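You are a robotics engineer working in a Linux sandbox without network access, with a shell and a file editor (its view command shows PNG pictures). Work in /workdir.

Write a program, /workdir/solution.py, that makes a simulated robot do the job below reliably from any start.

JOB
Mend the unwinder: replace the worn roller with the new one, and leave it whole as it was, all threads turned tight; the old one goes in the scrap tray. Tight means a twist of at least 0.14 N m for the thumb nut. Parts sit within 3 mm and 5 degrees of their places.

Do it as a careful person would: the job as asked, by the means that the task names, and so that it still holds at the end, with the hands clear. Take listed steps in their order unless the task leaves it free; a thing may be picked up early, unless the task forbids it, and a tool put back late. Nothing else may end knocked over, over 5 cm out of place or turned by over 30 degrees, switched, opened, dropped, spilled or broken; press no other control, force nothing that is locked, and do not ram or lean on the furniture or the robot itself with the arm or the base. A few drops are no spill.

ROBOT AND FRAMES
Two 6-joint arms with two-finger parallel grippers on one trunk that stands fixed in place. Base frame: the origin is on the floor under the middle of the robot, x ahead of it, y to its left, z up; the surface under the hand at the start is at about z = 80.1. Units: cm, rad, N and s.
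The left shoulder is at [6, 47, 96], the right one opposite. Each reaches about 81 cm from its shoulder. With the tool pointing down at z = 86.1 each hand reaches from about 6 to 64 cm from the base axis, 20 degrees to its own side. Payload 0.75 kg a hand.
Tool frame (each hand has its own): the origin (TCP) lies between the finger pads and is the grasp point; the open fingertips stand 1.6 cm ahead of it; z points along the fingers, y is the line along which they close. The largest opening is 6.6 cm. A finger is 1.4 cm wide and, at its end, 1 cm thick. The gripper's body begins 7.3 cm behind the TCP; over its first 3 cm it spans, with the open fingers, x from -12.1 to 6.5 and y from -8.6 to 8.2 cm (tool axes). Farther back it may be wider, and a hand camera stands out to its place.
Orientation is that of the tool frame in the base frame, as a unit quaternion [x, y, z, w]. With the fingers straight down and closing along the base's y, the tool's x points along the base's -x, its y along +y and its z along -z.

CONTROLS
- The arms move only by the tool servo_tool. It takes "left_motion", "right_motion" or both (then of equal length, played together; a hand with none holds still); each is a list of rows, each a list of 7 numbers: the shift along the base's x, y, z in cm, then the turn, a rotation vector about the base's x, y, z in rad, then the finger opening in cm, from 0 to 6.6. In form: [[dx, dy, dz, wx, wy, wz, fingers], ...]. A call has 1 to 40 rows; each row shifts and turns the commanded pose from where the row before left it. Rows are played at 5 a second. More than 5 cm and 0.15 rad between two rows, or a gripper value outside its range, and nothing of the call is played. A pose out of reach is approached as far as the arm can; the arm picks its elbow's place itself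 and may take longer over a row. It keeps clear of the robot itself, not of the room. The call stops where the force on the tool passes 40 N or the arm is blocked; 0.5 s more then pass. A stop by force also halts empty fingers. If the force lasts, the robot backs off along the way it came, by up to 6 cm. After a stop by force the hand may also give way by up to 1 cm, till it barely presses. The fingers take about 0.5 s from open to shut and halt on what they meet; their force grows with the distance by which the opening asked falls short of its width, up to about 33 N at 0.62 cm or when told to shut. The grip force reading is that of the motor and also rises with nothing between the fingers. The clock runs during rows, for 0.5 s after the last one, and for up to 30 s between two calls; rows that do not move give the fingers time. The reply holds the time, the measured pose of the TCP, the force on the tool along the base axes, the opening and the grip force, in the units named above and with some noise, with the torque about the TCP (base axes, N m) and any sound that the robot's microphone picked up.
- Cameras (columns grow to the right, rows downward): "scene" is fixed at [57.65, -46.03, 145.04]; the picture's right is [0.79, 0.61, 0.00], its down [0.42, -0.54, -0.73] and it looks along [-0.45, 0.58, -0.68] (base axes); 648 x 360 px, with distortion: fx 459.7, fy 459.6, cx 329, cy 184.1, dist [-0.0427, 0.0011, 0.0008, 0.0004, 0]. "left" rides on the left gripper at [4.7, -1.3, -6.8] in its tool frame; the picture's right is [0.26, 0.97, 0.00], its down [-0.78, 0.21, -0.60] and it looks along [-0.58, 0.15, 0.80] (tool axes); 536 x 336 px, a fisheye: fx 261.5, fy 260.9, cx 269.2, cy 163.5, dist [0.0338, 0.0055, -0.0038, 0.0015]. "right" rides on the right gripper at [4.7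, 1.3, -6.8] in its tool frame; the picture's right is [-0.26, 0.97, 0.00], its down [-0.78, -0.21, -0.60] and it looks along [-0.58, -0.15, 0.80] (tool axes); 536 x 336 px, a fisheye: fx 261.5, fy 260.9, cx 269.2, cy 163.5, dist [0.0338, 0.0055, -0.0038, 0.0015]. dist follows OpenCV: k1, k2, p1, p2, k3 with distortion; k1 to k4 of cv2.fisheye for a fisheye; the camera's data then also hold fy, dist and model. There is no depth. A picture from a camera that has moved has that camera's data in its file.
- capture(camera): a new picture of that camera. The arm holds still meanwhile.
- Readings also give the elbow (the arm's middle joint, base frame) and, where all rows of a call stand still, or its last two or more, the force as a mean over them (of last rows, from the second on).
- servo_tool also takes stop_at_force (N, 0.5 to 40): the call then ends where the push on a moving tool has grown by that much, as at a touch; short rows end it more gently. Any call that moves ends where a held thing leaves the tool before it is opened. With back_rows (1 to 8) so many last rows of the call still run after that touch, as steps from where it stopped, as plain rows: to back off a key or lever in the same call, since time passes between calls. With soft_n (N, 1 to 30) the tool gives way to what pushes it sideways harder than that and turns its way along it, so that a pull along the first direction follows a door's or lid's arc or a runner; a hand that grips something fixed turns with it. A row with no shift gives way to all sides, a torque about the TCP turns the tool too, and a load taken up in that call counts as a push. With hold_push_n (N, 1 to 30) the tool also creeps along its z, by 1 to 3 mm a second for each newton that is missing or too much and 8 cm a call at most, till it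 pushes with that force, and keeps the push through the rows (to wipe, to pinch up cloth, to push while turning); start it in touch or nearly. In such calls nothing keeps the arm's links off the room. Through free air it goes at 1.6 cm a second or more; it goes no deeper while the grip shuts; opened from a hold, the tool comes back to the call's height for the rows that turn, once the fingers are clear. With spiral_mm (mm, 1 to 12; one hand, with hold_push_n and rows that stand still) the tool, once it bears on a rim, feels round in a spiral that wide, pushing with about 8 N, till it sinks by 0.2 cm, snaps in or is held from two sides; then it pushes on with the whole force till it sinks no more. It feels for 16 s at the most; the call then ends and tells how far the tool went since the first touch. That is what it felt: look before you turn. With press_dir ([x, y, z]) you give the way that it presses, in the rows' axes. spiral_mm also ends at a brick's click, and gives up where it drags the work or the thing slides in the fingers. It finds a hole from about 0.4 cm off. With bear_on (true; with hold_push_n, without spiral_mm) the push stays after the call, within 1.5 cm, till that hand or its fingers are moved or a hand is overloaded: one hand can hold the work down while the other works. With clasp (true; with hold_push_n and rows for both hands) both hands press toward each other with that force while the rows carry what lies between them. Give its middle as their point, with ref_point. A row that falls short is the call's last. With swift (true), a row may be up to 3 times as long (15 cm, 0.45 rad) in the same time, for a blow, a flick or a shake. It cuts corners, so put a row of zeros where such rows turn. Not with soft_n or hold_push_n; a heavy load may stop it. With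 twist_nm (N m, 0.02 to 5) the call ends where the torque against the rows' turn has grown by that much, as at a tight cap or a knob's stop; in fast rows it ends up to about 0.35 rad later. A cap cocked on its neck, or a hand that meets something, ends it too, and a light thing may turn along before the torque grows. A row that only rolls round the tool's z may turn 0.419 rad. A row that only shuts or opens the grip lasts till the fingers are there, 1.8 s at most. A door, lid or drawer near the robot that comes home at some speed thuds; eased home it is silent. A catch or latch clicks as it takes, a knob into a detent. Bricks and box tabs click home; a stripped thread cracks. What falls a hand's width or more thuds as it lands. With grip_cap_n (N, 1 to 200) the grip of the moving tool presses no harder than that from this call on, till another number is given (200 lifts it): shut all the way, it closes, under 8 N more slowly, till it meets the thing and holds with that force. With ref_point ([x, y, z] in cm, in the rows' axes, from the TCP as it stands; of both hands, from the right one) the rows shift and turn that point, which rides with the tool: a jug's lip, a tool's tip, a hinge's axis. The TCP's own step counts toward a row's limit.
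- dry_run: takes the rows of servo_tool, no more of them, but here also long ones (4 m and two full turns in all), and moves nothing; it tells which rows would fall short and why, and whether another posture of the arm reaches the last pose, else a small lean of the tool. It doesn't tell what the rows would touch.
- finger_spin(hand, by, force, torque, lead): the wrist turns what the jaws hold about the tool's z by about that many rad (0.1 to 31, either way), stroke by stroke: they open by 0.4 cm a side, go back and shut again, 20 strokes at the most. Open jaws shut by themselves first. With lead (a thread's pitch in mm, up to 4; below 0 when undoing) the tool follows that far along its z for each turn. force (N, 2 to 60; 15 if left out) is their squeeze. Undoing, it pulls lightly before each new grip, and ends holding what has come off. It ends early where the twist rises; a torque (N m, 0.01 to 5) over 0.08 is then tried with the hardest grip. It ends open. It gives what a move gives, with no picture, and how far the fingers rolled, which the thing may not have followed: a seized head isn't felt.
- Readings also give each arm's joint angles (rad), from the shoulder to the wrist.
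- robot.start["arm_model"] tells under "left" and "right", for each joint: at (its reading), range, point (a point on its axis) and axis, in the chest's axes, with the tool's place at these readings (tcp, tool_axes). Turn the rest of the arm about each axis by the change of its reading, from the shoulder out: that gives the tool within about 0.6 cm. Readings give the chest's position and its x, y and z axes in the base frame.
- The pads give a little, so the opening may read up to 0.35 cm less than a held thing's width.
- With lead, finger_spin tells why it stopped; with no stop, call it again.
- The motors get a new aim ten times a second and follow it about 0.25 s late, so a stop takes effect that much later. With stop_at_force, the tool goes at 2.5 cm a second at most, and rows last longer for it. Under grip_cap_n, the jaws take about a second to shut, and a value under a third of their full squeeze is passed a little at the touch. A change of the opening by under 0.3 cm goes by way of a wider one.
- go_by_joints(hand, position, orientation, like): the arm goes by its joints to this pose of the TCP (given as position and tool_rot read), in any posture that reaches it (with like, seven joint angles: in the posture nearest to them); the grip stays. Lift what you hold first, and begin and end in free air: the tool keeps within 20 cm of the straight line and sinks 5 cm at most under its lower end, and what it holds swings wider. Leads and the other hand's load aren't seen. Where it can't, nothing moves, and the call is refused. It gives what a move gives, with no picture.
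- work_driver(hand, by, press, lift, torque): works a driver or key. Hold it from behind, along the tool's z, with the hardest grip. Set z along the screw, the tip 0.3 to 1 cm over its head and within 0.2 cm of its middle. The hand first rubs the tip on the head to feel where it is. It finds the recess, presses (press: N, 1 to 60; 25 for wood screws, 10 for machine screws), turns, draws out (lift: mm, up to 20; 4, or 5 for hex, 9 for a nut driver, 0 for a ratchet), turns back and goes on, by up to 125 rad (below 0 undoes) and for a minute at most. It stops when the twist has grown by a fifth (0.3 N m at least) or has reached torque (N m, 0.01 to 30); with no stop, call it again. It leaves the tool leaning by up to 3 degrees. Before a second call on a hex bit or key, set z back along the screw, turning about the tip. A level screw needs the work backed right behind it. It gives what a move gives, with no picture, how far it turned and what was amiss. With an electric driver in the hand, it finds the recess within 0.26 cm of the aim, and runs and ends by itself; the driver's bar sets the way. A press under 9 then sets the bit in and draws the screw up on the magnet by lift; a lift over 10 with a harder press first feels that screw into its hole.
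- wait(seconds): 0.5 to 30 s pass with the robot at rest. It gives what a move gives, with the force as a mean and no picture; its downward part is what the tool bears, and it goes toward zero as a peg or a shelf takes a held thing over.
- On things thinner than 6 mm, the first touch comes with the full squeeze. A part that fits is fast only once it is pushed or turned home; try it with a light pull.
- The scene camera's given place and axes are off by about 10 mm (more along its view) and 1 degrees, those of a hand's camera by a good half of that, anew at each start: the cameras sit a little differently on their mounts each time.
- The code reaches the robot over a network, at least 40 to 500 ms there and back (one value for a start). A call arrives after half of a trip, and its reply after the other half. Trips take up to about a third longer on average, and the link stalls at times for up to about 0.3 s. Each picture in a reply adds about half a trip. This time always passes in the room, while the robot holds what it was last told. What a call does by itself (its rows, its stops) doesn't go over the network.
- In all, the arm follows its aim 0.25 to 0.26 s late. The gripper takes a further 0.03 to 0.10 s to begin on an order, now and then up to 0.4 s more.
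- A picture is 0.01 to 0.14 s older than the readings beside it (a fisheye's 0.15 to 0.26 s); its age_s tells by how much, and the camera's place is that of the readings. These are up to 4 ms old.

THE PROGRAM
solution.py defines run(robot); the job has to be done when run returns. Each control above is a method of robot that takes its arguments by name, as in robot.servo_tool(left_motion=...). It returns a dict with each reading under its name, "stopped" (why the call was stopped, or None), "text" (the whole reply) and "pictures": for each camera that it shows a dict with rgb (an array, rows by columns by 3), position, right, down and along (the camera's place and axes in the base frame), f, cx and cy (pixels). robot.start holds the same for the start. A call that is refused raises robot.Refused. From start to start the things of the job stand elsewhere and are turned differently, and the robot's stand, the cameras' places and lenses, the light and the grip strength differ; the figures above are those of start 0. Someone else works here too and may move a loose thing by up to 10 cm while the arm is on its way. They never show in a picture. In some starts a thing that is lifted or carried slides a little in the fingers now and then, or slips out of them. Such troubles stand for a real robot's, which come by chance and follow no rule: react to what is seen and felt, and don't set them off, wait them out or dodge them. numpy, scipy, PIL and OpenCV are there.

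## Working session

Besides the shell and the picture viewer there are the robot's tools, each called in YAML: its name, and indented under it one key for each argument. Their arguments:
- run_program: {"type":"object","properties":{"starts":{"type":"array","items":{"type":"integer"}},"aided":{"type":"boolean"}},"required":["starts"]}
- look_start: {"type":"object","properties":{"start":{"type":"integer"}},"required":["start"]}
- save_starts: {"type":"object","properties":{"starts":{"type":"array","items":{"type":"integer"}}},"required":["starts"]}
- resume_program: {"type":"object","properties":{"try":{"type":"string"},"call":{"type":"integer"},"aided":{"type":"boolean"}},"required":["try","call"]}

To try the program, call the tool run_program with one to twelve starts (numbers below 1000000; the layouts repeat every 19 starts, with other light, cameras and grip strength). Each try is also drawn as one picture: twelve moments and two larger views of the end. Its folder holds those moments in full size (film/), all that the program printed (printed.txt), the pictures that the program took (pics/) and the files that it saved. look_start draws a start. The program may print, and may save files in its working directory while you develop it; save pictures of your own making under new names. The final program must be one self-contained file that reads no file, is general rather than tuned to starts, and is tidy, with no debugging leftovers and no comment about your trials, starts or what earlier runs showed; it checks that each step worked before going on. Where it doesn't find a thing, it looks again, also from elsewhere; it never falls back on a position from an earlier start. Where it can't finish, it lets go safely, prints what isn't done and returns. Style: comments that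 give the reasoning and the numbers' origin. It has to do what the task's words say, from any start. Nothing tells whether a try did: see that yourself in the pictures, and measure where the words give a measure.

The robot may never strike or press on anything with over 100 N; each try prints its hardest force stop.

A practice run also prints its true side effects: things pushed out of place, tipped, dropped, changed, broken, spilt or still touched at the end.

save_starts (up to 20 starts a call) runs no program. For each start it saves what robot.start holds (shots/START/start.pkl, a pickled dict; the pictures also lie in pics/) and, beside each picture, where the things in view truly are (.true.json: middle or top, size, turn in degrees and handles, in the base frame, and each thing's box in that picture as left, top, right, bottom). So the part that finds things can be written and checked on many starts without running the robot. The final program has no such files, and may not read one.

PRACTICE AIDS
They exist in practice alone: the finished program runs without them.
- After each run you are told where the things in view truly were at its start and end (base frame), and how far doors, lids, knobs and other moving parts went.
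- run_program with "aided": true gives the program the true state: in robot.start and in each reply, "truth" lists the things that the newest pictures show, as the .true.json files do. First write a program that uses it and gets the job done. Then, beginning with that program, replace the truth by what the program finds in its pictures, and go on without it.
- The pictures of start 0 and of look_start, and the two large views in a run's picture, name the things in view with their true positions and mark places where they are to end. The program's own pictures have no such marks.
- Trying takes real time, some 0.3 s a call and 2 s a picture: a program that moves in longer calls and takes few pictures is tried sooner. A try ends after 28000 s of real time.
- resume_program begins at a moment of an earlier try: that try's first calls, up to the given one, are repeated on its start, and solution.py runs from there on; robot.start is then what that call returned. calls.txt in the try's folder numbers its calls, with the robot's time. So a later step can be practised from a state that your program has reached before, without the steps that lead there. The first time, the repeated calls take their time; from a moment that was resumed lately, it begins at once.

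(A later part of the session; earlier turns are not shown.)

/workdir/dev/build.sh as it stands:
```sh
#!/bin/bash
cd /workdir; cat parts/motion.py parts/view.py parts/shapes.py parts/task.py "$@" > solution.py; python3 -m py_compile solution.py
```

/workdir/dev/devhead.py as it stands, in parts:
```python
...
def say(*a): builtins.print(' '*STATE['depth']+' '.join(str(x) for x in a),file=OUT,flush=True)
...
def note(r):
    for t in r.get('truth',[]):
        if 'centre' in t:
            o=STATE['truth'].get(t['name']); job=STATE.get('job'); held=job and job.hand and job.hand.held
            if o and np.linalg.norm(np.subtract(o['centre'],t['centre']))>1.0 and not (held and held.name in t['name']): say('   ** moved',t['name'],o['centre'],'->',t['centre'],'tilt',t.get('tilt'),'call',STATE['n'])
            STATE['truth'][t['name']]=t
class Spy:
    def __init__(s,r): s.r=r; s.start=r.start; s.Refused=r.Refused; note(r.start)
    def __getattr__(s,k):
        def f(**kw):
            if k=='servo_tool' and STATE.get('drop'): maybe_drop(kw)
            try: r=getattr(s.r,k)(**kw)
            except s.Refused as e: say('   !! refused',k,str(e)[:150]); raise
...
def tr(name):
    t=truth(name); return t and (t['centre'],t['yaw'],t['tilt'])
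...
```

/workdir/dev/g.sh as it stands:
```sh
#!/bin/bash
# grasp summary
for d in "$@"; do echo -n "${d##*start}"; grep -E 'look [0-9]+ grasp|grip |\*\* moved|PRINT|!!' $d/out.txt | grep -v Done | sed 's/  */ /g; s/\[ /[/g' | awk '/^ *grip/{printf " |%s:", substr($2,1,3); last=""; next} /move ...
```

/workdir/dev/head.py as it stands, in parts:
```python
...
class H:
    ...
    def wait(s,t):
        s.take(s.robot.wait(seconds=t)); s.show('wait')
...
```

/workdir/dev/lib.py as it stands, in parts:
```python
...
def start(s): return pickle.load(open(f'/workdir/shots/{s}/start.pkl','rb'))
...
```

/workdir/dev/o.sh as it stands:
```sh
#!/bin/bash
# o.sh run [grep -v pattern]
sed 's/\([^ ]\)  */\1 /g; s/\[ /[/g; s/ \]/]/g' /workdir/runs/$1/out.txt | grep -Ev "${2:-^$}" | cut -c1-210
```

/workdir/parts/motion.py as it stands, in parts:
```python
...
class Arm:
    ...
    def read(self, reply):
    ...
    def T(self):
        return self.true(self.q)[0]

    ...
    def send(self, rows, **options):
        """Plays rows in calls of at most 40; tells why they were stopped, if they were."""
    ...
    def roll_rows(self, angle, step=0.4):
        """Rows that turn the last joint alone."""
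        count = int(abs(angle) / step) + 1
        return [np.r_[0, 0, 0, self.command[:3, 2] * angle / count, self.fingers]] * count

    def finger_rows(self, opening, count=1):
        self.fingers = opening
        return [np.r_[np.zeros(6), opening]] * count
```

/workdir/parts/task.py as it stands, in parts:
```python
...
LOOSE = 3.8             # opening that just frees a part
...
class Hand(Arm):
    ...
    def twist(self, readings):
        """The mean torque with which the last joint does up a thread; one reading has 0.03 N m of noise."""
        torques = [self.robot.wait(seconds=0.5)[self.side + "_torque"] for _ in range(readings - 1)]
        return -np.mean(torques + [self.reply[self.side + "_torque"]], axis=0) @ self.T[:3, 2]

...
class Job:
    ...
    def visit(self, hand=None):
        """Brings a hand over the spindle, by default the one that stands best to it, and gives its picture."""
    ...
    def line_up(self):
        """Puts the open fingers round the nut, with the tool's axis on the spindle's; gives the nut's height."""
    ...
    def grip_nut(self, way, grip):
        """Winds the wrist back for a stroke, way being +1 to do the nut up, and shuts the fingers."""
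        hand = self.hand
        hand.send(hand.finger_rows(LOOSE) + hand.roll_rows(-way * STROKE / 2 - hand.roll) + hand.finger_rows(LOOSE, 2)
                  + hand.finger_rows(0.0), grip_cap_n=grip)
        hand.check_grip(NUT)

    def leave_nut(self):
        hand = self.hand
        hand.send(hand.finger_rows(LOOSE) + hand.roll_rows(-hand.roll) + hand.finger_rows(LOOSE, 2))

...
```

run_program:
  starts: [132,133,134,135,136,137,138,139,140,141,142,143]
  aided: true

```text
start 132: the program ran to its end; ended at 806 s after 402 calls; force stops 0; side effects: none; picture: runs/026_start132/film.png
truly, at the start (base frame, cm): new roller middle [43.3, -5.2, 82.0], turned -91.0 degrees; thumb nut middle [44.2, 6.7, 86.8], turned -90.0 degrees; worn roller middle [44.2, 6.7, 84.0], turned -90.0 degrees; scrap tray top [53.0, -4.0, 80.4], turned -90.0 degrees; scrap tray middle [53.0, -4.0, 81.2], turned -90.0 degrees; unwinder middle [46.0, 11.5, 83.7], turned -90.0 degrees; reagent reservoir middle [67.0, -3.5, 81.5], turned -94.0 degrees; read button middle [63.2, 9.8, 81.4], slid to -0.0 (shut 0.0, open 0.4)
truly, at the end (base frame, cm): new roller middle [43.5, 7.1, 84.0], turned -100.0 degrees; thumb nut middle [43.5, 7.0, 86.8], turned 51.0 degrees; worn roller middle [53.0, -3.8, 82.4], turned -103.0 degrees; scrap tray top [53.3, -3.7, 80.4], turned -90.0 degrees; unwinder middle [45.6, 11.7, 83.7], turned -93.0 degrees
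truly, parts that move: read button slides from 0 (shut) to 4 (open) mm: -0 at the start, -0 to -0 on the way, -0 at the end; shaker power switch turns from 0 (shut) to 60 (open) degrees: 0 at the start, 0 to 0 on the way, 0 at the end; shaker speed dial turns from 0 (shut) to 300 (open) degrees: 0 at the start, 0 to 0 on the way, 0 at the end; labeller power switch turns from 0 (shut) to 60 (open) degrees: 60 at the start, 60 to 60 on the way, 60 at the end; shaker platform turns from 0 (shut) to 360 (open) degrees: 0 at the start, 0 to 0 on the way, 0 at the end; shaker eccentric turns from 0 (shut) to 360 (open) degrees: -0 at the start, -0 to -0 on the way, -0 at the end
Done: the new roller is on, the nut is tight and the worn roller is in the tray.

start 133: the program ran to its end; ended at 614 s after 343 calls; force stops 0; side effects: none; picture: runs/026_start133/film.png
truly, at the start (base frame, cm): new roller middle [42.0, 6.6, 82.0], turned -75.0 degrees; thumb nut middle [29.2, -3.3, 86.8], turned -90.0 degrees; worn roller middle [29.2, -3.3, 84.0], turned -90.0 degrees; scrap tray top [27.3, -14.3, 80.4], turned 93.0 degrees; scrap tray middle [27.3, -14.3, 81.2], turned 93.0 degrees; unwinder middle [31.0, 1.5, 83.7], turned -90.0 degrees; read button middle [48.2, -0.2, 81.4], slid to -0.0 (shut 0.0, open 0.4); reagent reservoir middle [52.0, -13.5, 81.5], turned -94.0 degrees; wash bottle middle [63.5, -17.4, 90.5], turned 110.0 degrees; well plate lid middle [52.0, 33.8, 81.7], turned -93.0 degrees
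truly, at the end (base frame, cm): new roller middle [29.1, -3.4, 84.0], turned -92.0 degrees; thumb nut middle [29.1, -3.5, 86.8], turned 44.0 degrees; worn roller middle [27.4, -14.1, 82.4], turned -95.0 degrees; scrap tray top [27.4, -14.1, 80.4], turned 93.0 degrees; scrap tray middle [27.4, -14.1, 81.2], turned 93.0 degrees; well plate lid middle [52.0, 33.8, 81.7], turned -93.0 degrees; six-well plate middle [52.0, 33.8, 81.0], turned -93.0 degrees; unwinder middle [30.9, 1.3, 83.7], turned -90.0 degrees; labeller power switch middle [52.8, 44.9, 83.9], turned to 60.0 degrees (shut 0.0, open 60.0); reagent reservoir middle [52.0, -13.5, 81.5], turned -94.0 degrees
truly, parts that move: read button slides from 0 (shut) to 4 (open) mm: -0 at the start, -0 to -0 on the way, -0 at the end; labeller power switch turns from 0 (shut) to 60 (open) degrees: 60 at the start, 60 to 60 on the way, 60 at the end; shaker power switch turns from 0 (shut) to 60 (open) degrees: 0 at the start, 0 to 0 on the way, 0 at the end; shaker speed dial turns from 0 (shut) to 300 (open) degrees: 0 at the start, 0 to 0 on the way, 0 at the end; shaker platform turns from 0 (shut) to 360 (open) degrees: 0 at the start, 0 to 0 on the way, 0 at the end; shaker eccentric turns from 0 (shut) to 360 (open) degrees: -0 at the start, -0 to -0 on the way, -0 at the end
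Done: the new roller is on, the nut is tight and the worn roller is in the tray.

start 134: the program ran to its end; ended at 735 s after 361 calls; force stops 0; side effects: none; picture: runs/026_start134/film.png
truly, at the start (base frame, cm): new roller middle [34.3, -10.1, 82.0], turned -140.0 degrees; thumb nut middle [39.2, -3.3, 86.8], turned -90.0 degrees; worn roller middle [39.2, -3.3, 84.0], turned -90.0 degrees; scrap tray top [45.8, -13.1, 80.4], turned -173.0 degrees; unwinder middle [41.0, 1.5, 83.7], turned -90.0 degrees; scrap tray middle [45.8, -13.1, 81.2], turned -173.0 degrees; read button middle [58.2, -0.2, 81.4], slid to -0.0 (shut 0.0, open 0.4); reagent reservoir middle [62.0, -13.5, 81.5], turned -94.0 degrees
truly, at the end (base frame, cm): new roller middle [38.9, -3.5, 84.0], turned -140.0 degrees; thumb nut middle [38.9, -3.5, 86.8], turned 60.0 degrees; worn roller middle [46.1, -12.9, 82.4], turned -103.0 degrees; scrap tray top [45.9, -13.0, 80.4], turned -172.0 degrees; scrap tray middle [45.9, -13.0, 81.2], turned -172.0 degrees; unwinder middle [40.8, 1.3, 83.7], turned -92.0 degrees; well plate lid middle [62.0, 33.8, 81.7], turned -93.0 degrees; six-well plate middle [62.0, 33.8, 81.0], turned -93.0 degrees
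truly, parts that move: read button slides from 0 (shut) to 4 (open) mm: -0 at the start, -0 to -0 on the way, -0 at the end; shaker power switch turns from 0 (shut) to 60 (open) degrees: 0 at the start, 0 to 0 on the way, 0 at the end; shaker speed dial turns from 0 (shut) to 300 (open) degrees: 0 at the start, 0 to 0 on the way, 0 at the end; labeller power switch turns from 0 (shut) to 60 (open) degrees: 60 at the start, 60 to 60 on the way, 60 at the end; shaker platform turns from 0 (shut) to 360 (open) degrees: 0 at the start, 0 to 0 on the way, 0 at the end
Done: the new roller is on, the nut is tight and the worn roller is in the tray.

start 135: the program ran to its end; ended at 714 s after 391 calls; force stops 0; side effects: none; picture: runs/026_start135/film.png
truly, at the start (base frame, cm): new roller middle [38.3, -13.7, 82.0], turned 30.0 degrees; thumb nut middle [44.2, -3.3, 86.8], turned -90.0 degrees; worn roller middle [44.2, -3.3, 84.0], turned -90.0 degrees; scrap tray top [46.7, -16.8, 80.4], turned 78.0 degrees; unwinder middle [46.0, 1.5, 83.7], turned -90.0 degrees; scrap tray middle [46.7, -16.8, 81.2], turned 78.0 degrees; read button middle [63.2, -0.2, 81.4], slid to -0.0 (shut 0.0, open 0.4); reagent reservoir middle [67.0, -13.5, 81.5], turned -94.0 degrees
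truly, at the end (base frame, cm): new roller middle [44.0, -3.3, 84.0], turned 28.0 degrees; thumb nut middle [44.0, -3.3, 86.8], turned 79.0 degrees; worn roller middle [46.5, -17.1, 82.4], turned -103.0 degrees; scrap tray top [46.9, -16.6, 80.4], turned 78.0 degrees; scrap tray middle [46.9, -16.6, 81.2], turned 78.0 degrees; unwinder middle [45.9, 1.4, 83.7], turned -91.0 degrees
truly, parts that move: read button slides from 0 (shut) to 4 (open) mm: -0 at the start, -0 to -0 on the way, -0 at the end; shaker power switch turns from 0 (shut) to 60 (open) degrees: 0 at the start, 0 to 0 on the way, 0 at the end; shaker speed dial turns from 0 (shut) to 300 (open) degrees: 0 at the start, 0 to 0 on the way, 0 at the end; labeller power switch turns from 0 (shut) to 60 (open) degrees: 60 at the start, 60 to 60 on the way, 60 at the end
the new roller isn't where it was; trying again
Done: the new roller is on, the nut is tight and the worn roller is in the tray.

start 136: the program ran to its end; ended at 738 s after 369 calls; force stops 0; side effects: none; picture: runs/026_start136/film.png
truly, at the start (base frame, cm): new roller middle [38.8, -15.8, 82.0], turned 131.0 degrees; thumb nut middle [39.2, -3.3, 86.8], turned -90.0 degrees; worn roller middle [39.2, -3.3, 84.0], turned -90.0 degrees; scrap tray top [48.0, -14.0, 80.4], turned -90.0 degrees; unwinder middle [41.0, 1.5, 83.7], turned -90.0 degrees; scrap tray middle [48.0, -14.0, 81.2], turned -90.0 degrees; reagent reservoir middle [62.0, -13.5, 81.5], turned -94.0 degrees; read button middle [58.2, -0.2, 81.4], slid to -0.0 (shut 0.0, open 0.4); wash bottle middle [73.5, -17.4, 90.5], turned 110.0 degrees
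truly, at the end (base frame, cm): new roller middle [38.8, -3.4, 84.0], turned 138.0 degrees; thumb nut middle [38.8, -3.4, 86.8], turned 19.0 degrees; worn roller middle [48.2, -13.8, 82.4], turned -105.0 degrees; scrap tray top [48.1, -13.9, 80.4], turned -90.0 degrees; scrap tray middle [48.1, -13.9, 81.2], turned -90.0 degrees; unwinder middle [40.8, 1.3, 83.7], turned -92.0 degrees; well plate lid middle [62.0, 33.8, 81.7], turned -93.0 degrees; six-well plate middle [62.0, 33.8, 81.0], turned -93.0 degrees
truly, parts that move: read button slides from 0 (shut) to 4 (open) mm: -0 at the start, -0 to -0 on the way, -0 at the end; shaker power switch turns from 0 (shut) to 60 (open) degrees: 0 at the start, 0 to 0 on the way, 0 at the end; shaker speed dial turns from 0 (shut) to 300 (open) degrees: 0 at the start, 0 to 0 on the way, 0 at the end; labeller power switch turns from 0 (shut) to 60 (open) degrees: 60 at the start, 60 to 60 on the way, 60 at the end; shaker platform turns from 0 (shut) to 360 (open) degrees: 0 at the start, 0 to 0 on the way, 0 at the end
Done: the new roller is on, the nut is tight and the worn roller is in the tray.

start 137: the program ran to its end; ended at 819 s after 400 calls; force stops 0; side effects: none; picture: runs/026_start137/film.png
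truly, at the start (base frame, cm): new roller middle [34.2, -0.2, 82.0], turned -178.0 degrees; thumb nut middle [39.2, 6.7, 86.8], turned -90.0 degrees; worn roller middle [39.2, 6.7, 84.0], turned -90.0 degrees; scrap tray top [43.8, -7.4, 80.4], turned -86.0 degrees; unwinder middle [41.0, 11.5, 83.7], turned -90.0 degrees; scrap tray middle [43.8, -7.4, 81.2], turned -86.0 degrees; read button middle [58.2, 9.8, 81.4], slid to -0.0 (shut 0.0, open 0.4); reagent reservoir middle [62.0, -3.5, 81.5], turned -94.0 degrees; well plate lid middle [62.0, 43.8, 81.7], turned -93.0 degrees; six-well plate middle [62.0, 43.8, 81.0], turned -93.0 degrees; wash bottle middle [73.5, -7.4, 90.5], turned 110.0 degrees; shaker power switch middle [77.4, 11.8, 86.1], turned to 0.0 degrees (shut 0.0, open 60.0)
truly, at the end (base frame, cm): new roller middle [38.8, 6.8, 84.0], turned -124.0 degrees; thumb nut middle [38.8, 6.8, 86.8], turned 51.0 degrees; worn roller middle [43.7, -8.0, 82.4], turned -101.0 degrees; scrap tray top [43.5, -7.4, 80.4], turned -86.0 degrees; unwinder middle [40.8, 11.6, 83.7], turned -92.0 degrees; scrap tray middle [43.5, -7.4, 81.2], turned -86.0 degrees
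truly, parts that move: read button slides from 0 (shut) to 4 (open) mm: -0 at the start, -0 to -0 on the way, -0 at the end; shaker power switch turns from 0 (shut) to 60 (open) degrees: 0 at the start, 0 to 0 on the way, 0 at the end; shaker speed dial turns from 0 (shut) to 300 (open) degrees: 0 at the start, 0 to 0 on the way, 0 at the end; labeller power switch turns from 0 (shut) to 60 (open) degrees: 60 at the start, 60 to 60 on the way, 60 at the end; shaker platform turns from 0 (shut) to 360 (open) degrees: 0 at the start, 0 to 0 on the way, 0 at the end; shaker eccentric turns from 0 (shut) to 360 (open) degrees: -0 at the start, -0 to -0 on the way, -0 at the end
the new roller isn't where it was; trying again
Done: the new roller is on, the nut is tight and the worn roller is in the tray.

start 138: the program ran to its end; ended at 741 s after 398 calls; force stops 0; side effects: none; picture: runs/026_start138/film.png
truly, at the start (base frame, cm): new roller middle [38.1, -3.2, 82.0], turned -170.0 degrees; thumb nut middle [39.2, 6.7, 86.8], turned -90.0 degrees; worn roller middle [39.2, 6.7, 84.0], turned -90.0 degrees; scrap tray top [48.0, -4.0, 80.4], turned -90.0 degrees; unwinder middle [41.0, 11.5, 83.7], turned -90.0 degrees; scrap tray middle [48.0, -4.0, 81.2], turned -90.0 degrees; read button middle [58.2, 9.8, 81.4], slid to -0.0 (shut 0.0, open 0.4); reagent reservoir middle [62.0, -3.5, 81.5], turned -94.0 degrees; well plate lid middle [62.0, 43.8, 81.7], turned -93.0 degrees; six-well plate middle [62.0, 43.8, 81.0], turned -93.0 degrees; wash bottle middle [73.5, -7.4, 90.5], turned 110.0 degrees; shaker power switch middle [77.4, 11.8, 86.1], turned to 0.0 degrees (shut 0.0, open 60.0)
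truly, at the end (base frame, cm): new roller middle [38.6, 6.9, 84.0], turned -85.0 degrees; thumb nut middle [38.6, 6.9, 86.8], turned 95.0 degrees; worn roller middle [49.0, -3.9, 82.4], turned -104.0 degrees; scrap tray top [48.4, -3.6, 80.4], turned -90.0 degrees; unwinder middle [40.6, 11.6, 83.7], turned -93.0 degrees; scrap tray middle [48.4, -3.6, 81.2], turned -90.0 degrees; well plate lid middle [62.0, 43.8, 81.7], turned -93.0 degrees
truly, parts that move: read button slides from 0 (shut) to 4 (open) mm: -0 at the start, -0 to -0 on the way, -0 at the end; shaker power switch turns from 0 (shut) to 60 (open) degrees: 0 at the start, 0 to 0 on the way, 0 at the end; shaker speed dial turns from 0 (shut) to 300 (open) degrees: 0 at the start, 0 to 0 on the way, 0 at the end; labeller power switch turns from 0 (shut) to 60 (open) degrees: 60 at the start, 60 to 60 on the way, 60 at the end; shaker platform turns from 0 (shut) to 360 (open) degrees: 0 at the start, 0 to 0 on the way, 0 at the end; shaker eccentric turns from 0 (shut) to 360 (open) degrees: -0 at the start, -0 to -0 on the way, -0 at the end
the new roller isn't where it was; trying again
Done: the new roller is on, the nut is tight and the worn roller is in the tray.

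start 139: the program ran to its end; ended at 576 s after 315 calls; force stops 0; side effects: none; picture: runs/026_start139/film.png
truly, at the start (base frame, cm): new roller middle [31.8, -12.6, 82.0], turned -130.0 degrees; thumb nut middle [34.2, 1.7, 86.8], turned -90.0 degrees; worn roller middle [34.2, 1.7, 84.0], turned -90.0 degrees; scrap tray top [43.0, -9.0, 80.4], turned -90.0 degrees; unwinder middle [36.0, 6.5, 83.7], turned -90.0 degrees; scrap tray middle [43.0, -9.0, 81.2], turned -90.0 degrees; read button middle [53.2, 4.8, 81.4], slid to -0.0 (shut 0.0, open 0.4); reagent reservoir middle [57.0, -8.5, 81.5], turned -94.0 degrees; wash bottle middle [68.5, -12.4, 90.5], turned 110.0 degrees; shaker speed dial middle [72.4, -4.6, 86.1], turned to 0.0 degrees (shut 0.0, open 300.0); shaker power switch middle [72.4, 6.8, 86.1], turned to 0.0 degrees (shut 0.0, open 60.0); well plate lid middle [57.0, 38.8, 81.7], turned -93.0 degrees; six-well plate middle [57.0, 38.8, 81.0], turned -93.0 degrees
truly, at the end (base frame, cm): new roller middle [33.6, 1.9, 84.0], turned -126.0 degrees; thumb nut middle [33.7, 2.0, 86.8], turned -114.0 degrees; worn roller middle [42.9, -9.4, 82.4], turned -105.0 degrees; scrap tray top [43.1, -8.9, 80.4], turned -90.0 degrees; unwinder middle [35.7, 6.7, 83.7], turned -93.0 degrees; scrap tray middle [43.1, -8.9, 81.2], turned -90.0 degrees; well plate lid middle [57.0, 38.8, 81.7], turned -93.0 degrees; six-well plate middle [57.0, 38.8, 81.0], turned -93.0 degrees
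truly, parts that move: read button slides from 0 (shut) to 4 (open) mm: -0 at the start, -0 to -0 on the way, -0 at the end; shaker speed dial turns from 0 (shut) to 300 (open) degrees: 0 at the start, 0 to 0 on the way, 0 at the end; shaker power switch turns from 0 (shut) to 60 (open) degrees: 0 at the start, 0 to 0 on the way, 0 at the end; labeller power switch turns from 0 (shut) to 60 (open) degrees: 60 at the start, 60 to 60 on the way, 60 at the end; shaker platform turns from 0 (shut) to 360 (open) degrees: 0 at the start, 0 to 0 on the way, 0 at the end; shaker eccentric turns from 0 (shut) to 360 (open) degrees: -0 at the start, -0 to -0 on the way, -0 at the end
Done: the new roller is on, the nut is tight and the worn roller is in the tray.

start 140: the program ran to its end; ended at 635 s after 344 calls; force stops 0; side effects: none; picture: runs/026_start140/film.png
truly, at the start (base frame, cm): new roller middle [34.1, -16.2, 82.0], turned -134.0 degrees; thumb nut middle [34.2, -8.3, 86.8], turned -90.0 degrees; worn roller middle [34.2, -8.3, 84.0], turned -90.0 degrees; scrap tray top [43.0, -19.0, 80.4], turned -90.0 degrees; unwinder middle [36.0, -3.5, 83.7], turned -90.0 degrees; scrap tray middle [43.0, -19.0, 81.2], turned -90.0 degrees; read button middle [53.2, -5.2, 81.4], slid to -0.0 (shut 0.0, open 0.4); reagent reservoir middle [57.0, -18.5, 81.5], turned -94.0 degrees; wash bottle middle [68.5, -22.4, 90.5], turned 110.0 degrees; well plate lid middle [57.0, 28.8, 81.7], turned -93.0 degrees
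truly, at the end (base frame, cm): new roller middle [34.0, -8.5, 84.0], turned -127.0 degrees; thumb nut middle [34.1, -8.4, 86.8], turned 91.0 degrees; worn roller middle [43.4, -19.0, 82.4], turned -107.0 degrees; scrap tray top [43.0, -19.0, 80.4], turned -90.0 degrees; scrap tray middle [43.0, -19.0, 81.2], turned -90.0 degrees; unwinder middle [35.9, -3.6, 83.7], turned -91.0 degrees; well plate lid middle [57.0, 28.8, 81.7], turned -93.0 degrees; labeller power switch middle [57.8, 39.9, 83.9], turned to 60.0 degrees (shut 0.0, open 60.0); six-well plate middle [57.0, 28.8, 81.0], turned -93.0 degrees; reagent reservoir middle [57.0, -18.5, 81.5], turned -94.0 degrees
truly, parts that move: read button slides from 0 (shut) to 4 (open) mm: -0 at the start, -0 to -0 on the way, -0 at the end; labeller power switch turns from 0 (shut) to 60 (open) degrees: 60 at the start, 60 to 60 on the way, 60 at the end; shaker power switch turns from 0 (shut) to 60 (open) degrees: 0 at the start, 0 to 0 on the way, 0 at the end; shaker speed dial turns from 0 (shut) to 300 (open) degrees: 0 at the start, 0 to 0 on the way, 0 at the end; shaker platform turns from 0 (shut) to 360 (open) degrees: 0 at the start, 0 to 0 on the way, 0 at the end
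Done: the new roller is on, the nut is tight and the worn roller is in the tray.

start 141: the program ran to its end; ended at 552 s after 304 calls; force stops 0; side effects: none; picture: runs/026_start141/film.png
truly, at the start (base frame, cm): new roller middle [37.5, 5.3, 82.0], turned -18.0 degrees; thumb nut middle [39.2, 11.7, 86.8], turned -90.0 degrees; worn roller middle [39.2, 11.7, 84.0], turned -90.0 degrees; scrap tray top [48.0, 1.0, 80.4], turned -90.0 degrees; unwinder middle [41.0, 16.5, 83.7], turned -90.0 degrees; scrap tray middle [48.0, 1.0, 81.2], turned -90.0 degrees; read button middle [58.2, 14.8, 81.4], slid to -0.0 (shut 0.0, open 0.4); reagent reservoir middle [62.0, 1.5, 81.5], turned -94.0 degrees
truly, at the end (base frame, cm): new roller middle [39.0, 11.7, 84.0], turned -14.0 degrees; thumb nut middle [39.0, 11.7, 86.8], turned 46.0 degrees; worn roller middle [48.9, 0.6, 82.4], turned -90.0 degrees; scrap tray top [48.2, 0.8, 80.4], turned -90.0 degrees; unwinder middle [40.8, 16.5, 83.7], turned -91.0 degrees; read button middle [58.2, 14.8, 81.4], slid to -0.0 (shut 0.0, open 0.4)
truly, parts that move: read button slides from 0 (shut) to 4 (open) mm: -0 at the start, -0 to -0 on the way, -0 at the end; shaker power switch turns from 0 (shut) to 60 (open) degrees: 0 at the start, 0 to 0 on the way, 0 at the end; shaker speed dial turns from 0 (shut) to 300 (open) degrees: 0 at the start, 0 to 0 on the way, 0 at the end; labeller power switch turns from 0 (shut) to 60 (open) degrees: 60 at the start, 60 to 60 on the way, 60 at the end; shaker platform turns from 0 (shut) to 360 (open) degrees: 0 at the start, 0 to 0 on the way, 0 at the end; shaker eccentric turns from 0 (shut) to 360 (open) degrees: -0 at the start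, -0 to -0 on the way, -0 at the end
Done: the new roller is on, the nut is tight and the worn roller is in the tray.

start 142: the program ran to its end; ended at 651 s after 392 calls; force stops 0; side effects: none; picture: runs/026_start142/film.png
truly, at the start (base frame, cm): new roller middle [25.1, -11.2, 82.0], turned -16.0 degrees; thumb nut middle [29.2, 1.7, 86.8], turned -90.0 degrees; worn roller middle [29.2, 1.7, 84.0], turned -90.0 degrees; scrap tray top [38.0, -9.0, 80.4], turned -90.0 degrees; unwinder middle [31.0, 6.5, 83.7], turned -90.0 degrees; read button middle [48.2, 4.8, 81.4], slid to -0.0 (shut 0.0, open 0.4); scrap tray middle [38.0, -9.0, 81.2], turned -90.0 degrees; reagent reservoir middle [52.0, -8.5, 81.5], turned -94.0 degrees; shaker power switch middle [67.4, 6.8, 86.1], turned to 0.0 degrees (shut 0.0, open 60.0); wash bottle middle [63.5, -12.4, 90.5], turned 110.0 degrees; well plate lid middle [52.0, 38.8, 81.7], turned -93.0 degrees; six-well plate middle [52.0, 38.8, 81.0], turned -93.0 degrees; shaker speed dial middle [67.4, -4.6, 86.1], turned to 0.0 degrees (shut 0.0, open 300.0); lab beaker middle [69.5, 16.5, 84.7], turned -90.0 degrees; twelve-well plate middle [66.8, 29.0, 81.0], turned -89.0 degrees
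truly, at the end (base frame, cm): new roller middle [29.0, 1.7, 84.0], turned -13.0 degrees; thumb nut middle [29.0, 1.7, 86.8], turned 48.0 degrees; worn roller middle [38.4, -8.9, 82.4], turned -106.0 degrees; scrap tray top [38.1, -8.8, 80.4], turned -90.0 degrees; unwinder middle [30.9, 6.5, 83.7], turned -91.0 degrees; scrap tray middle [38.1, -8.8, 81.2], turned -90.0 degrees; well plate lid middle [52.0, 38.8, 81.7], turned -93.0 degrees; six-well plate middle [52.0, 38.8, 81.0], turned -93.0 degrees; labeller power switch middle [52.8, 49.9, 83.9], turned to 60.0 degrees (shut 0.0, open 60.0); read button middle [48.2, 4.8, 81.4], slid to -0.0 (shut 0.0, open 0.4); reagent reservoir middle [52.0, -8.5, 81.5], turned -94.0 degrees
truly, parts that move: read button slides from 0 (shut) to 4 (open) mm: -0 at the start, -0 to -0 on the way, -0 at the end; shaker power switch turns from 0 (shut) to 60 (open) degrees: 0 at the start, 0 to 0 on the way, 0 at the end; shaker speed dial turns from 0 (shut) to 300 (open) degrees: 0 at the start, 0 to 0 on the way, 0 at the end; labeller power switch turns from 0 (shut) to 60 (open) degrees: 60 at the start, 60 to 60 on the way, 60 at the end; shaker platform turns from 0 (shut) to 360 (open) degrees: 0 at the start, 0 to 0 on the way, 0 at the end; shaker eccentric turns from 0 (shut) to 360 (open) degrees: -0 at the start, -0 to -0 on the way, -0 at the end
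Done: the new roller is on, the nut is tight and the worn roller is in the tray.

start 143: the program ran to its end; ended at 792 s after 402 calls; force stops 0; side effects: none; picture: runs/026_start143/film.png
truly, at the start (base frame, cm): new roller middle [31.0, -8.9, 82.0], turned -125.0 degrees; thumb nut middle [34.2, 1.7, 86.8], turned -90.0 degrees; worn roller middle [34.2, 1.7, 84.0], turned -90.0 degrees; scrap tray top [40.9, -8.1, 80.4], turned -19.0 degrees; unwinder middle [36.0, 6.5, 83.7], turned -90.0 degrees; scrap tray middle [40.9, -8.1, 81.2], turned -19.0 degrees; read button middle [53.2, 4.8, 81.4], slid to -0.0 (shut 0.0, open 0.4); reagent reservoir middle [57.0, -8.5, 81.5], turned -94.0 degrees
truly, at the end (base frame, cm): new roller middle [33.7, 1.9, 84.0], turned -31.0 degrees; thumb nut middle [33.7, 1.9, 86.8], turned 104.0 degrees; worn roller middle [40.6, -7.9, 82.4], turned -103.0 degrees; scrap tray top [41.2, -7.7, 80.4], turned -19.0 degrees; unwinder middle [35.7, 6.6, 83.7], turned -92.0 degrees; scrap tray middle [41.2, -7.7, 81.2], turned -19.0 degrees; well plate lid middle [57.0, 38.8, 81.7], turned -93.0 degrees; six-well plate middle [57.0, 38.8, 81.0], turned -93.0 degrees; labeller power switch middle [57.8, 49.9, 83.9], turned to 60.0 degrees (shut 0.0, open 60.0)
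truly, parts that move: read button slides from 0 (shut) to 4 (open) mm: -0 at the start, -0 to -0 on the way, -0 at the end; labeller power switch turns from 0 (shut) to 60 (open) degrees: 60 at the start, 60 to 60 on the way, 60 at the end; shaker power switch turns from 0 (shut) to 60 (open) degrees: 0 at the start, 0 to 0 on the way, 0 at the end; shaker speed dial turns from 0 (shut) to 300 (open) degrees: 0 at the start, 0 to 0 on the way, 0 at the end; shaker platform turns from 0 (shut) to 360 (open) degrees: 0 at the start, 0 to 0 on the way, 0 at the end
the new roller isn't where it was; trying again
Done: the new roller is on, the nut is tight and the worn roller is in the tray.
```

```bash
cd /workdir && cat > dev/sum.sh <<'E'
#!/bin/bash
# anomalies of a run set: sum.sh 026
cd /workdir
for d in runs/$1_*; do r=${d##*/}; o=$(dev/o.sh $r)
 echo -n "${r##*start}: sightmin $(echo "$o" | grep ' sight ' | grep -o '([01]\.[0-9]*, [0-9]*)' | tr -d '(),' | sort -n | head -1)"
 echo -n " spindle_min $(echo "$o" | grep -E 'on_spindle (nut|new roller|worn roller) [0-9]' | grep -o '([01]\.[0-9]*, [0-9]*)' | tr -d '(),' | sort -n | head -1| cut -d' ' -f1)"
 echo -n " none_max $(echo "$o" | grep -E 'on_spindle .* None' | grep -o '([01]\.[0-9]*, [0-9]*)' | tr -d '(),' | sort -n | tail -1| cut -d' ' -f1)"
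 echo -n " put_on $(echo "$o" | awk '/> put_on/{f=1;n=0;next} f&&/^ *> /{printf "%d ",n;f=0} f&&/ sight /{n++}')"
 echo -n " tw $(echo "$o" | sed -n '/> tighten/,/> inspect/p' | grep twist | awk '{printf "%s ", $2}')"
 echo " final $(echo "$o" | sed -n '/> inspect/,$p' | grep 'on_spindle' | awk '{print $3}')"
 echo "$o" | grep -E 'moved|PRINT|!!|Traceback' | grep -v 'Done:' | grep -v 'torque grew' | sed 's/^ */     /' | cut -c1-140
done
E
chmod +x dev/sum.sh; dev/sum.sh 026; dev/g.sh runs/026_* | grep -v -E 'PRINT|!!|moved|^$' | sed 's/ m[01]\.[0-9]*//g' | awk '{n=gsub(/\(z/,"(z"); k=gsub(/\|/,"|"); if(n>k) print}' | cut -c1-260; dev/o.sh 026_start139 | sed -n '/> put_on 8.1/,$p' | cut -c1-170
```

```text
132: sightmin 0.3 165 spindle_min 0.78 none_max 0.21 put_on 3 3  tw 0.055 0.013 0.328  final 7.45
133: sightmin 0.85 93 spindle_min 0.67 none_max 0.26 put_on 3 3  tw 0.07 0.052 0.408  final 7.47
134: sightmin 0.88 83 spindle_min 0.64 none_max 0.18 put_on 3 3  tw 0.047 0.041 0.236 0.519  final 7.46
135: sightmin 0.82 100 spindle_min 0.68 none_max 0.27 put_on 3 3  tw -0.02 0.023 0.383  final 7.5
     ** moved new roller [38.3, -13.7, 82.0] -> [38.7, -9.0, 82.0] tilt 0 call 192
     PRINT the new roller isn't where it was; trying again
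136: sightmin 0.89 80 spindle_min 0.67 none_max 0.14 put_on 3 3  tw 0.033 0.037 0.506  final 7.47
137: sightmin 0.87 137 spindle_min 0.82 none_max 0.15 put_on 4 3  tw 0.024 0.014 0.327  final 7.49
     ** moved new roller [34.2, -0.2, 82.0] -> [36.8, -6.6, 82.0] tilt 0 call 151
     PRINT the new roller isn't where it was; trying again
138: sightmin 0.81 145 spindle_min 0.74 none_max 0.23 put_on 3 4  tw 0.055 0.053 0.364  final 7.44
     ** moved new roller [38.1, -3.2, 82.0] -> [32.7, -8.7, 82.0] tilt 0 call 184
     PRINT the new roller isn't where it was; trying again
139: sightmin 0.88 114 spindle_min 0.76 none_max 0.27 put_on 3 3  tw 0.045 0.372  final 7.41
140: sightmin 0.81 80 spindle_min 0.67 none_max 0.18 put_on 3 3  tw 0.08 0.047 0.425  final 7.47
141: sightmin 0.9 112 spindle_min 0.8 none_max 0.24 put_on 3 3  tw 0.004 0.253 0.271 0.477  final 7.48
142: sightmin 0.86 92 spindle_min 0.74 none_max 0.15 put_on 3 3  tw -0.0 0.007 0.2 0.388  final 7.41
143: sightmin 0.87 116 spindle_min 0.77 none_max 0.3 put_on 3 3  tw 0.019 0.04 0.282 0.359  final 7.46
     ** moved new roller [31.0, -8.9, 82.0] -> [27.6, -13.5, 82.0] tilt 0 call 189
     PRINT the new roller isn't where it was; trying again
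133 |nut: (z0.51 l-0.018) (z0.7 l0.01) |wor: (z-1.46 l-0.004) |new: (z-1.31 l-0.0) |nut: (z0.46 l0.012)
 |new: (z-1.24 l0.28) |nut: (z0.45 l0.002) (z0.76 l-0.021)
 > put_on 8.1 n 207 t 372.1
  look 50 grasp [-0.02 0. 0.45] lean -0.009 fit (1.0, 50) true ([34.1, 1.7, 90.2], 79.0, 1)
  sight 50 n 210 l (0.94, 113) [34.2 2.] tilt [0.4 -0.3] lift 0.14 tcp [-0. -0.15 11.21] st 55.6 foot [0.01 -0.16 9.35]
  look 51 grasp [-0.04 0.01 0.48] lean -0.018 fit (0.98, 50) true ([34.1, 1.8, 88.6], 79.0, 1)
  sight 51 n 216 l (0.96, 113) [34.21 1.94] tilt [0.3 -0.3] lift 0.15 tcp [-0.02 0.09 9.66] st 55.1 foot [0.01 0.06 7.79]
  look 52 grasp [0.02 0. 0.39] lean -0.038 fit (0.96, 50) true ([34.1, 1.8, 87.4], 79.0, 0)
  sight 52 n 218 l (0.96, 113) [34.13 2.01] tilt [0.3 -0.3] lift 0.17 tcp [0.03 -0.04 8.42] st 54.9 foot [0.03 -0.04 6.62]
 > visit n 221 t 393.0
  sight 53 n 224 l (0.94, 109) [34.11 1.97] tilt [0.1 -0.4] lift 0.16 tcp [-0.22 -0.54 12.54] st 55.9 
 > run_down n 224 t 395.6
  sight 54 n 225 l (0.93, 109) [34.09 1.95] tilt [0.2 -0.4] lift 0.17 tcp [-0.2 -0.51 12.55] st 55.9 
   on_spindle nut 8.1 (0.89, 66) ([34.1, 1.7, 87.4], 79.0, 0)
  sight 55 n 227 l (0.94, 115) [34.1 2.05] tilt [0.2 -0.4] lift 0.17 tcp [-0.12 -0.07 9.86] st 54.9 
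   on_spindle nut 8.08 (0.92, 66) ([34.1, 1.7, 87.4], 79.0, 0)
  sight 56 n 231 l (0.93, 114) [34.16 2.] tilt [0.2 -0.3] lift 0.15 tcp [-0.01 0.06 8.09] st 54.5 
   on_spindle nut 8.07 (0.85, 66) ([34.1, 1.7, 87.4], 79.0, 0)
  sight 57 n 238 l (0.95, 112) [34.03 2.07] tilt [0.2 -0.3] lift 0.17 tcp [0.15 -0.09 8.21] st 54.5 
   on_spindle nut 8.0 (0.86, 66) ([33.9, 1.8, 87.3], 55.0, 0)
  sight 58 n 247 l (0.93, 113) [33.97 2.1] tilt [0.3 -0.3] lift 0.16 tcp [0.04 -0.08 8.37] st 54.5 
   on_spindle nut 7.88 (0.91, 66) ([33.9, 1.8, 87.2], 26.0, 0)
  sight 59 n 258 l (0.92, 113) [33.95 2.1] tilt [0.2 -0.3] lift 0.18 tcp [0.03 -0.01 8.31] st 54.3 
   on_spindle nut 7.78 (0.89, 66) ([33.9, 1.8, 87.1], -3.0, 0)
  sight 60 n 267 l (0.95, 113) [33.89 2.16] tilt [0.3 -0.3] lift 0.17 tcp [0.12 -0.01 8.16] st 54.3 
   on_spindle nut 7.68 (0.92, 66) ([33.8, 1.9, 87.0], -31.0, 0)
  sight 61 n 276 l (0.93, 115) [33.82 2.18] tilt [0.2 -0.3] lift 0.15 tcp [0.01 0.02 8.08] st 54.3 
   on_spindle nut 7.57 (0.88, 66) ([33.7, 1.9, 86.9], -60.0, 0)
  sight 62 n 283 l (0.95, 113) [33.8 2.2] tilt [0.1 -0.3] lift 0.17 tcp [0.14 0.02 8.1] st 54.2 
   on_spindle nut 7.45 (0.89, 66) ([33.7, 1.9, 86.8], -88.0, 0)
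 > tighten n 285 t 525.8
   twist 0.045 roll 0.2 ([33.7, 1.9, 86.8], -88.0, 0)
   twist 0.372 roll -1.12 ([33.7, 2.0, 86.8], -114.0, 0)
  sight 63 n 303 l (0.96, 112) [33.74 2.23] tilt [0.2 -0.3] lift 0.14 tcp [0.15 0.04 8.28] st 54.2 
   on_spindle nut 7.44 (0.94, 66) ([33.7, 2.0, 86.8], -114.0, 0)
> inspect n 307 t 555.7
 > visit left n 307 t 555.7
  sight 64 n 310 l (0.96, 112) [33.72 2.16] tilt [0.2 -0.3] lift 0.15 tcp [-0.14 -0.41 12.48] st 55.6 
  on_spindle nut 7.41 (1.0, 66) ([33.7, 2.0, 86.8], -114.0, 0)
 > worn_to_tray n 310 t 558.3
  > spot scrap tray n 310 t 558.3
   spotted 65 r [43.14 -9.36 80.6] ([43.1, -8.9, 81.2], -90.0, 0)
   filled 65 True
PRINT Done: the new roller is on, the nut is tight and the worn roller is in the tray.
> retire n 314 t 570.9
END 315 576.2 {'thumb nut': ([33.7, 2.0, 86.8], -114.0, 0), 'new roller': ([33.6, 1.9, 84.0], -126.0, 0), 'worn roller': ([42.9, -9.4, 82.4], -105.0, 0), 'scrap tray': ([
```

```bash
cd /workdir && for d in runs/026_* runs/023_*; do r=${d##*/}; echo -n "${r##*start}: undo "; dev/o.sh $r | sed -n '/> undo/,/> free_spot/p' | grep on_spindle | sed 's/.*nut \([0-9.]*\) .*\], \([-0-9.]*\), .*/\2/' | tail -n +3| sed 's/\.0//' | tr '\n' ' '; echo -n " | down "; dev/o.sh $r | sed -n '/> run_down/,/> inspect/p' | grep -E 'on_spindle' | sed 's/.*nut \([0-9.]*\) .*\], \([-0-9.]*\), .*/\2(\1)/' | tail -n +3 | sed 's/\.0(/(/' | tr '\n' ' '; echo; done
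```

```text
132: undo -90 -63 -35 -8 20 48 77 107  | down 108(8.06) 81(7.98) 52(7.88) 24(7.77) -4(7.66) -32(7.55) 133(7.5) 51(7.48) 
133: undo -90 -63 -36 -8 21 49 77 101  | down 105(8.09) 76(7.98) 47(7.89) 19(7.78) -9(7.66) -38(7.55) 123(7.5) 44(7.47) 
134: undo -90 -65 -37 -9 18 44 71 99  | down 101(8.06) 73(7.99) 44(7.86) 15(7.76) -14(7.64) -42(7.53) 118(7.48) 60(7.45) 
135: undo -90 -61 -32 -3 25 53 81 110 110  | down 115(8.07) 83(7.99) 56(7.87) 28(7.75) 4(7.64) -26(7.53) 137(7.48) 79(7.46) 
136: undo -90 -62 -35 -6 23 52 81  | down 80(8.09) 51(7.97) 27(7.87) -2(7.76) -31(7.65) -59(7.54) 103(7.49) 19(7.47) 
137: undo -90 -61 -31 -3 27 55 83 112  | down 113(8.08) 86(7.98) 58(7.87) 32(7.76) 4(7.66) -25(7.55) 132(7.49) 51(7.46) 
138: undo -90 -70 -42 -13 16 45 74 104  | down 116(8.08) 88(7.97) 60(7.86) 34(7.75) 5(7.63) -23(7.52) 136(7.46) 95(7.46) 
139: undo -90 -62 -35 -6 22 51 79  | down 79(8.07) 55(8.0) 26(7.88) -3(7.78) -31(7.68) -60(7.57) -88(7.45) -114(7.44) 
140: undo -90 -62 -33 -5 23 52 80  | down 93(8.09) 64(7.98) 36(7.87) 8(7.77) -20(7.65) -47(7.55) 115(7.49) 91(7.46) 
141: undo -90 -67 -39 -9 21 49 78 107  | down 108(8.09) 80(7.99) 53(7.87) 24(7.77) -4(7.66) -33(7.56) 58(7.48) 46(7.49) 
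142: undo -90 -62 -34 -6 22 51 80 110  | down 108(8.09) 81(7.97) 53(7.85) 24(7.74) -4(7.63) -32(7.52) 125(7.46) 48(7.45) 
143: undo -90 -63 -35 -7 21 50 79 108  | down 107(8.06) 79(7.96) 52(7.85) 23(7.74) -5(7.64) -33(7.52) 125(7.47) 104(7.46) 
100: undo -90 -62 -33 -5 23 52 80 109  | down 108(8.08) 81(7.97) 52(7.86) 23(7.75) -5(7.63) -34(7.54) 127(7.48) 48(7.45) 
101: undo -90 -63 -35 -7 22 52 81 110  | down 108(8.03) 81(7.93) 53(7.82) 25(7.71) -3(7.61) -32(7.52) 127(7.47) 48(7.43) 
102: undo -90 -61 -33 -4 24 53 82  | down 88(8.12) 60(8.03) 31(7.92) 2(7.81) -26(7.68) -55(7.57) 42(7.51) 27(7.49) 
103: undo -90 -67 -38 -9 19 48 78 106  | down 108(8.06) 80(7.97) 53(7.87) 24(7.76) -5(7.66) -34(7.56) 131(7.49) 47(7.47) 
104: undo -90 -61 -32 -4 24 53 81 110  | down 104(8.06) 76(7.95) 48(7.86) 21(7.74) -8(7.63) -37(7.52) 123(7.47) 86(7.46) 
105: undo -90 -63 -37 -8 21 51 80  | down 77(8.07) 48(7.95) 22(7.85) -6(7.75) -33(7.64) -62(7.53) 95(7.47) 76(7.47) 
106: undo -90 -61 -33 -5 23 52 81 113  | down 113(8.03) 84(7.97) 55(7.87) 27(7.75) -1(7.64) -28(7.55) 131(7.49) 51(7.45) 
107: undo -90 -67 -39 -10 19 48 77 108  | down 109(8.08) 82(8.03) 54(7.94) 25(7.81) -3(7.72) -31(7.61) -58(7.5) -136(7.47) 
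110: undo -90 -62 -33 -4 24 52 80 108  | down 126(8.13) 98(8.02) 70(7.93) 43(7.82) 14(7.71) -15(7.59) 79(7.54) 67(7.5) 
111: undo -90 -65 -36 -8 20 49 78 78  | down 78(8.17) 48(8.13) 22(8.03) -4(7.91) -4(7.92) -33(7.8) -56(7.67) -78(7.58) -134(7.55) -134(7.55) -144(7.55) 
90: undo -90 -69 -41 -13 16 45 74 103  | down 115(8.11) 87(7.99) 60(7.87) 32(7.77) 4(7.66) -24(7.56) 136(7.49) 55(7.47) 
94: undo -90 -71 -43 -14 15 43 73  | down 72(8.07) 44(7.95) 17(7.85) -11(7.74) -39(7.64) -68(7.53) 95(7.49) 9(7.45) 
```

```bash
cd /workdir && tail -4 runs/026_start140/calls.txt runs/026_start143/calls.txt runs/026_start132/calls.txt; cat > dev/tight.py <<'E'

def main(robot):
    job=Job(robot); job.visit(); h=job.hand; job.line_up()
    for way in (+1,-1):
        h.send(h.roll_rows(way*0.2,0.05)+h.finger_rows(LOOSE,2)); fr=h.twist(8)
        job.grip_nut(way,200); say('WAY',way,'friction',round(fr,3))
        for i in range(14):
            h.send(h.roll_rows(way*0.025,0.05)+h.finger_rows(0.0,2)); t=np.mean([-np.dot(robot.wait(seconds=0.5)[h.side+'_torque'],h.T[:3,2]) for _ in range(4)])
            robot.capture(camera=h.side)
            say('STEP',i,'roll',round(h.roll,3),'twist',round(t-fr,3),'nut',tr('thumb nut')[1],'unw',tr('unwinder')[1],'open',h.opening)
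            if abs(t-fr)>0.26: break
        job.leave_nut(); job.line_up()
E
dev/build.sh dev/devhead.py dev/tight.py
```

```text
tail: option used in invalid context -- 4
```

resume_program:
  try: "026_start140"
  call: 344
  aided: true

```text
start 140: the program ran to its end; ended at 631 s after 0 calls; force stops 0; side effects: none; picture: runs/027_start140/film.png
truly, at the start (base frame, cm): new roller middle [34.1, -16.2, 82.0], turned -134.0 degrees; thumb nut middle [34.2, -8.3, 86.8], turned -90.0 degrees; worn roller middle [34.2, -8.3, 84.0], turned -90.0 degrees; scrap tray top [43.0, -19.0, 80.4], turned -90.0 degrees; unwinder middle [36.0, -3.5, 83.7], turned -90.0 degrees; scrap tray middle [43.0, -19.0, 81.2], turned -90.0 degrees; read button middle [53.2, -5.2, 81.4], slid to -0.0 (shut 0.0, open 0.4); reagent reservoir middle [57.0, -18.5, 81.5], turned -94.0 degrees; wash bottle middle [68.5, -22.4, 90.5], turned 110.0 degrees; well plate lid middle [57.0, 28.8, 81.7], turned -93.0 degrees
truly, at the end (base frame, cm): new roller middle [34.1, -8.4, 84.0], turned -127.0 degrees; thumb nut middle [34.1, -8.4, 86.8], turned 88.0 degrees; worn roller middle [43.3, -19.0, 82.4], turned -107.0 degrees; scrap tray top [43.1, -19.0, 80.4], turned -90.0 degrees; scrap tray middle [43.1, -19.0, 81.2], turned -90.0 degrees; unwinder middle [35.9, -3.6, 83.7], turned -91.0 degrees; well plate lid middle [57.0, 28.8, 81.7], turned -93.0 degrees; labeller power switch middle [57.8, 39.9, 83.9], turned to 60.0 degrees (shut 0.0, open 60.0); six-well plate middle [57.0, 28.8, 81.0], turned -93.0 degrees; reagent reservoir middle [57.0, -18.5, 81.5], turned -94.0 degrees
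truly, parts that move: read button slides from 0 (shut) to 4 (open) mm: -0 at the start, -0 to -0 on the way, -0 at the end; labeller power switch turns from 0 (shut) to 60 (open) degrees: 60 at the start, 60 to 60 on the way, 60 at the end; shaker power switch turns from 0 (shut) to 60 (open) degrees: 0 at the start, 0 to 0 on the way, 0 at the end; shaker speed dial turns from 0 (shut) to 300 (open) degrees: 0 at the start, 0 to 0 on the way, 0 at the end; shaker platform turns from 0 (shut) to 360 (open) degrees: 0 at the start, 0 to 0 on the way, 0 at the end
```

```bash
cd /workdir && cat runs/027_start140/out.txt | cut -c1-200 | tail -20
```

```text
Traceback (most recent call last):
  File "solution.py", line 1712, in run
    try: main(Spy(robot))
         ~~~~^^^^^^^^^^^^
  File "solution.py", line 1719, in main
    job=Job(robot); job.visit(); h=job.hand; job.line_up()
  File "solution.py", line 1660, in g
    try: r=f(self,*a,**k)
           ~^^^^^^^^^^^^^
  File "solution.py", line 1202, in __init__
    self.hands = [Hand(robot, side) for side in ("left", "right")]
                  ~~~~^^^^^^^^^^^^^
  File "solution.py", line 892, in __init__
    view = View(robot.start["pictures"][side])
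                ~~~~~~~~~~~~~~~~~~~~~~~^^^^^^
KeyError: 'left'

END 0 0 {'thumb nut': ([34.1, -8.4, 86.8], 88.0, 0), 'new roller': ([34.1, -8.4, 84.0], -127.0, 0), 'worn roller': ([43.3, -19.0, 82.4], -107.0, 0), 'scrap tray': ([43.1, -19.0, 81.2], -90.0, 0), 'unw
```

```bash
cd /workdir && python3 - <<'E'
p='dev/devhead.py'; s=open(p).read()
s=s.replace("    def __init__(s,r): s.r=r; s.start=r.start; s.Refused=r.Refused; note(r.start)\n",
"""    def __init__(s,r):
        s.r=r; s.start=dict(r.start); s.Refused=r.Refused; note(r.start); s.start['pictures']=dict(s.start.get('pictures',{}))
        for c in ('left','right'):
            if c not in s.start['pictures']: s.start['pictures'][c]=r.capture(camera=c)['pictures'][c]
""")
open(p,'w').write(s)
E
dev/build.sh dev/devhead.py dev/tight.py
```

```text
(no output)
```

resume_program:
  try: "026_start140"
  call: 344
  aided: true

```text
start 140: the program ran to its end; ended at 871 s after 214 calls; force stops 0; side effects: none; picture: runs/028_start140/film.png
truly, at the start (base frame, cm): new roller middle [34.1, -16.2, 82.0], turned -134.0 degrees; thumb nut middle [34.2, -8.3, 86.8], turned -90.0 degrees; worn roller middle [34.2, -8.3, 84.0], turned -90.0 degrees; scrap tray top [43.0, -19.0, 80.4], turned -90.0 degrees; unwinder middle [36.0, -3.5, 83.7], turned -90.0 degrees; scrap tray middle [43.0, -19.0, 81.2], turned -90.0 degrees; read button middle [53.2, -5.2, 81.4], slid to -0.0 (shut 0.0, open 0.4); reagent reservoir middle [57.0, -18.5, 81.5], turned -94.0 degrees; wash bottle middle [68.5, -22.4, 90.5], turned 110.0 degrees; well plate lid middle [57.0, 28.8, 81.7], turned -93.0 degrees
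truly, at the end (base frame, cm): new roller middle [34.1, -8.4, 84.0], turned -127.0 degrees; thumb nut middle [34.1, -8.4, 86.8], turned 87.0 degrees; worn roller middle [43.3, -19.0, 82.4], turned -107.0 degrees; scrap tray top [43.1, -19.0, 80.4], turned -90.0 degrees; unwinder middle [35.9, -3.6, 83.7], turned -91.0 degrees; scrap tray middle [43.1, -19.0, 81.2], turned -90.0 degrees; read button middle [53.2, -5.2, 81.4], slid to -0.0 (shut 0.0, open 0.4); reagent reservoir middle [57.0, -18.5, 81.5], turned -94.0 degrees; wash bottle middle [68.5, -22.4, 90.5], turned 110.0 degrees; shaker power switch middle [72.4, -3.2, 86.1], turned to 0.0 degrees (shut 0.0, open 60.0); shaker speed dial middle [72.4, -14.6, 86.1], turned to 0.0 degrees (shut 0.0, open 300.0); well plate lid middle [57.0, 28.8, 81.7], turned -93.0 degrees; labeller power switch middle [57.8, 39.9, 83.9], turned to 60.0 degrees (shut 0.0, open 60.0); six-well plate middle [57.0, 28.8, 81.0], turned -93.0 degrees; lab beaker middle [74.5, 6.5, 84.7], turned -90.0 degrees; plate shaker middle [78.5, -9.0, 82.6], turned -90.0 degrees
truly, parts that move: read button slides from 0 (shut) to 4 (open) mm: -0 at the start, -0 to -0 on the way, -0 at the end; labeller power switch turns from 0 (shut) to 60 (open) degrees: 60 at the start, 60 to 60 on the way, 60 at the end; shaker power switch turns from 0 (shut) to 60 (open) degrees: 0 at the start, 0 to 0 on the way, 0 at the end; shaker speed dial turns from 0 (shut) to 300 (open) degrees: 0 at the start, 0 to 0 on the way, 0 at the end
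```

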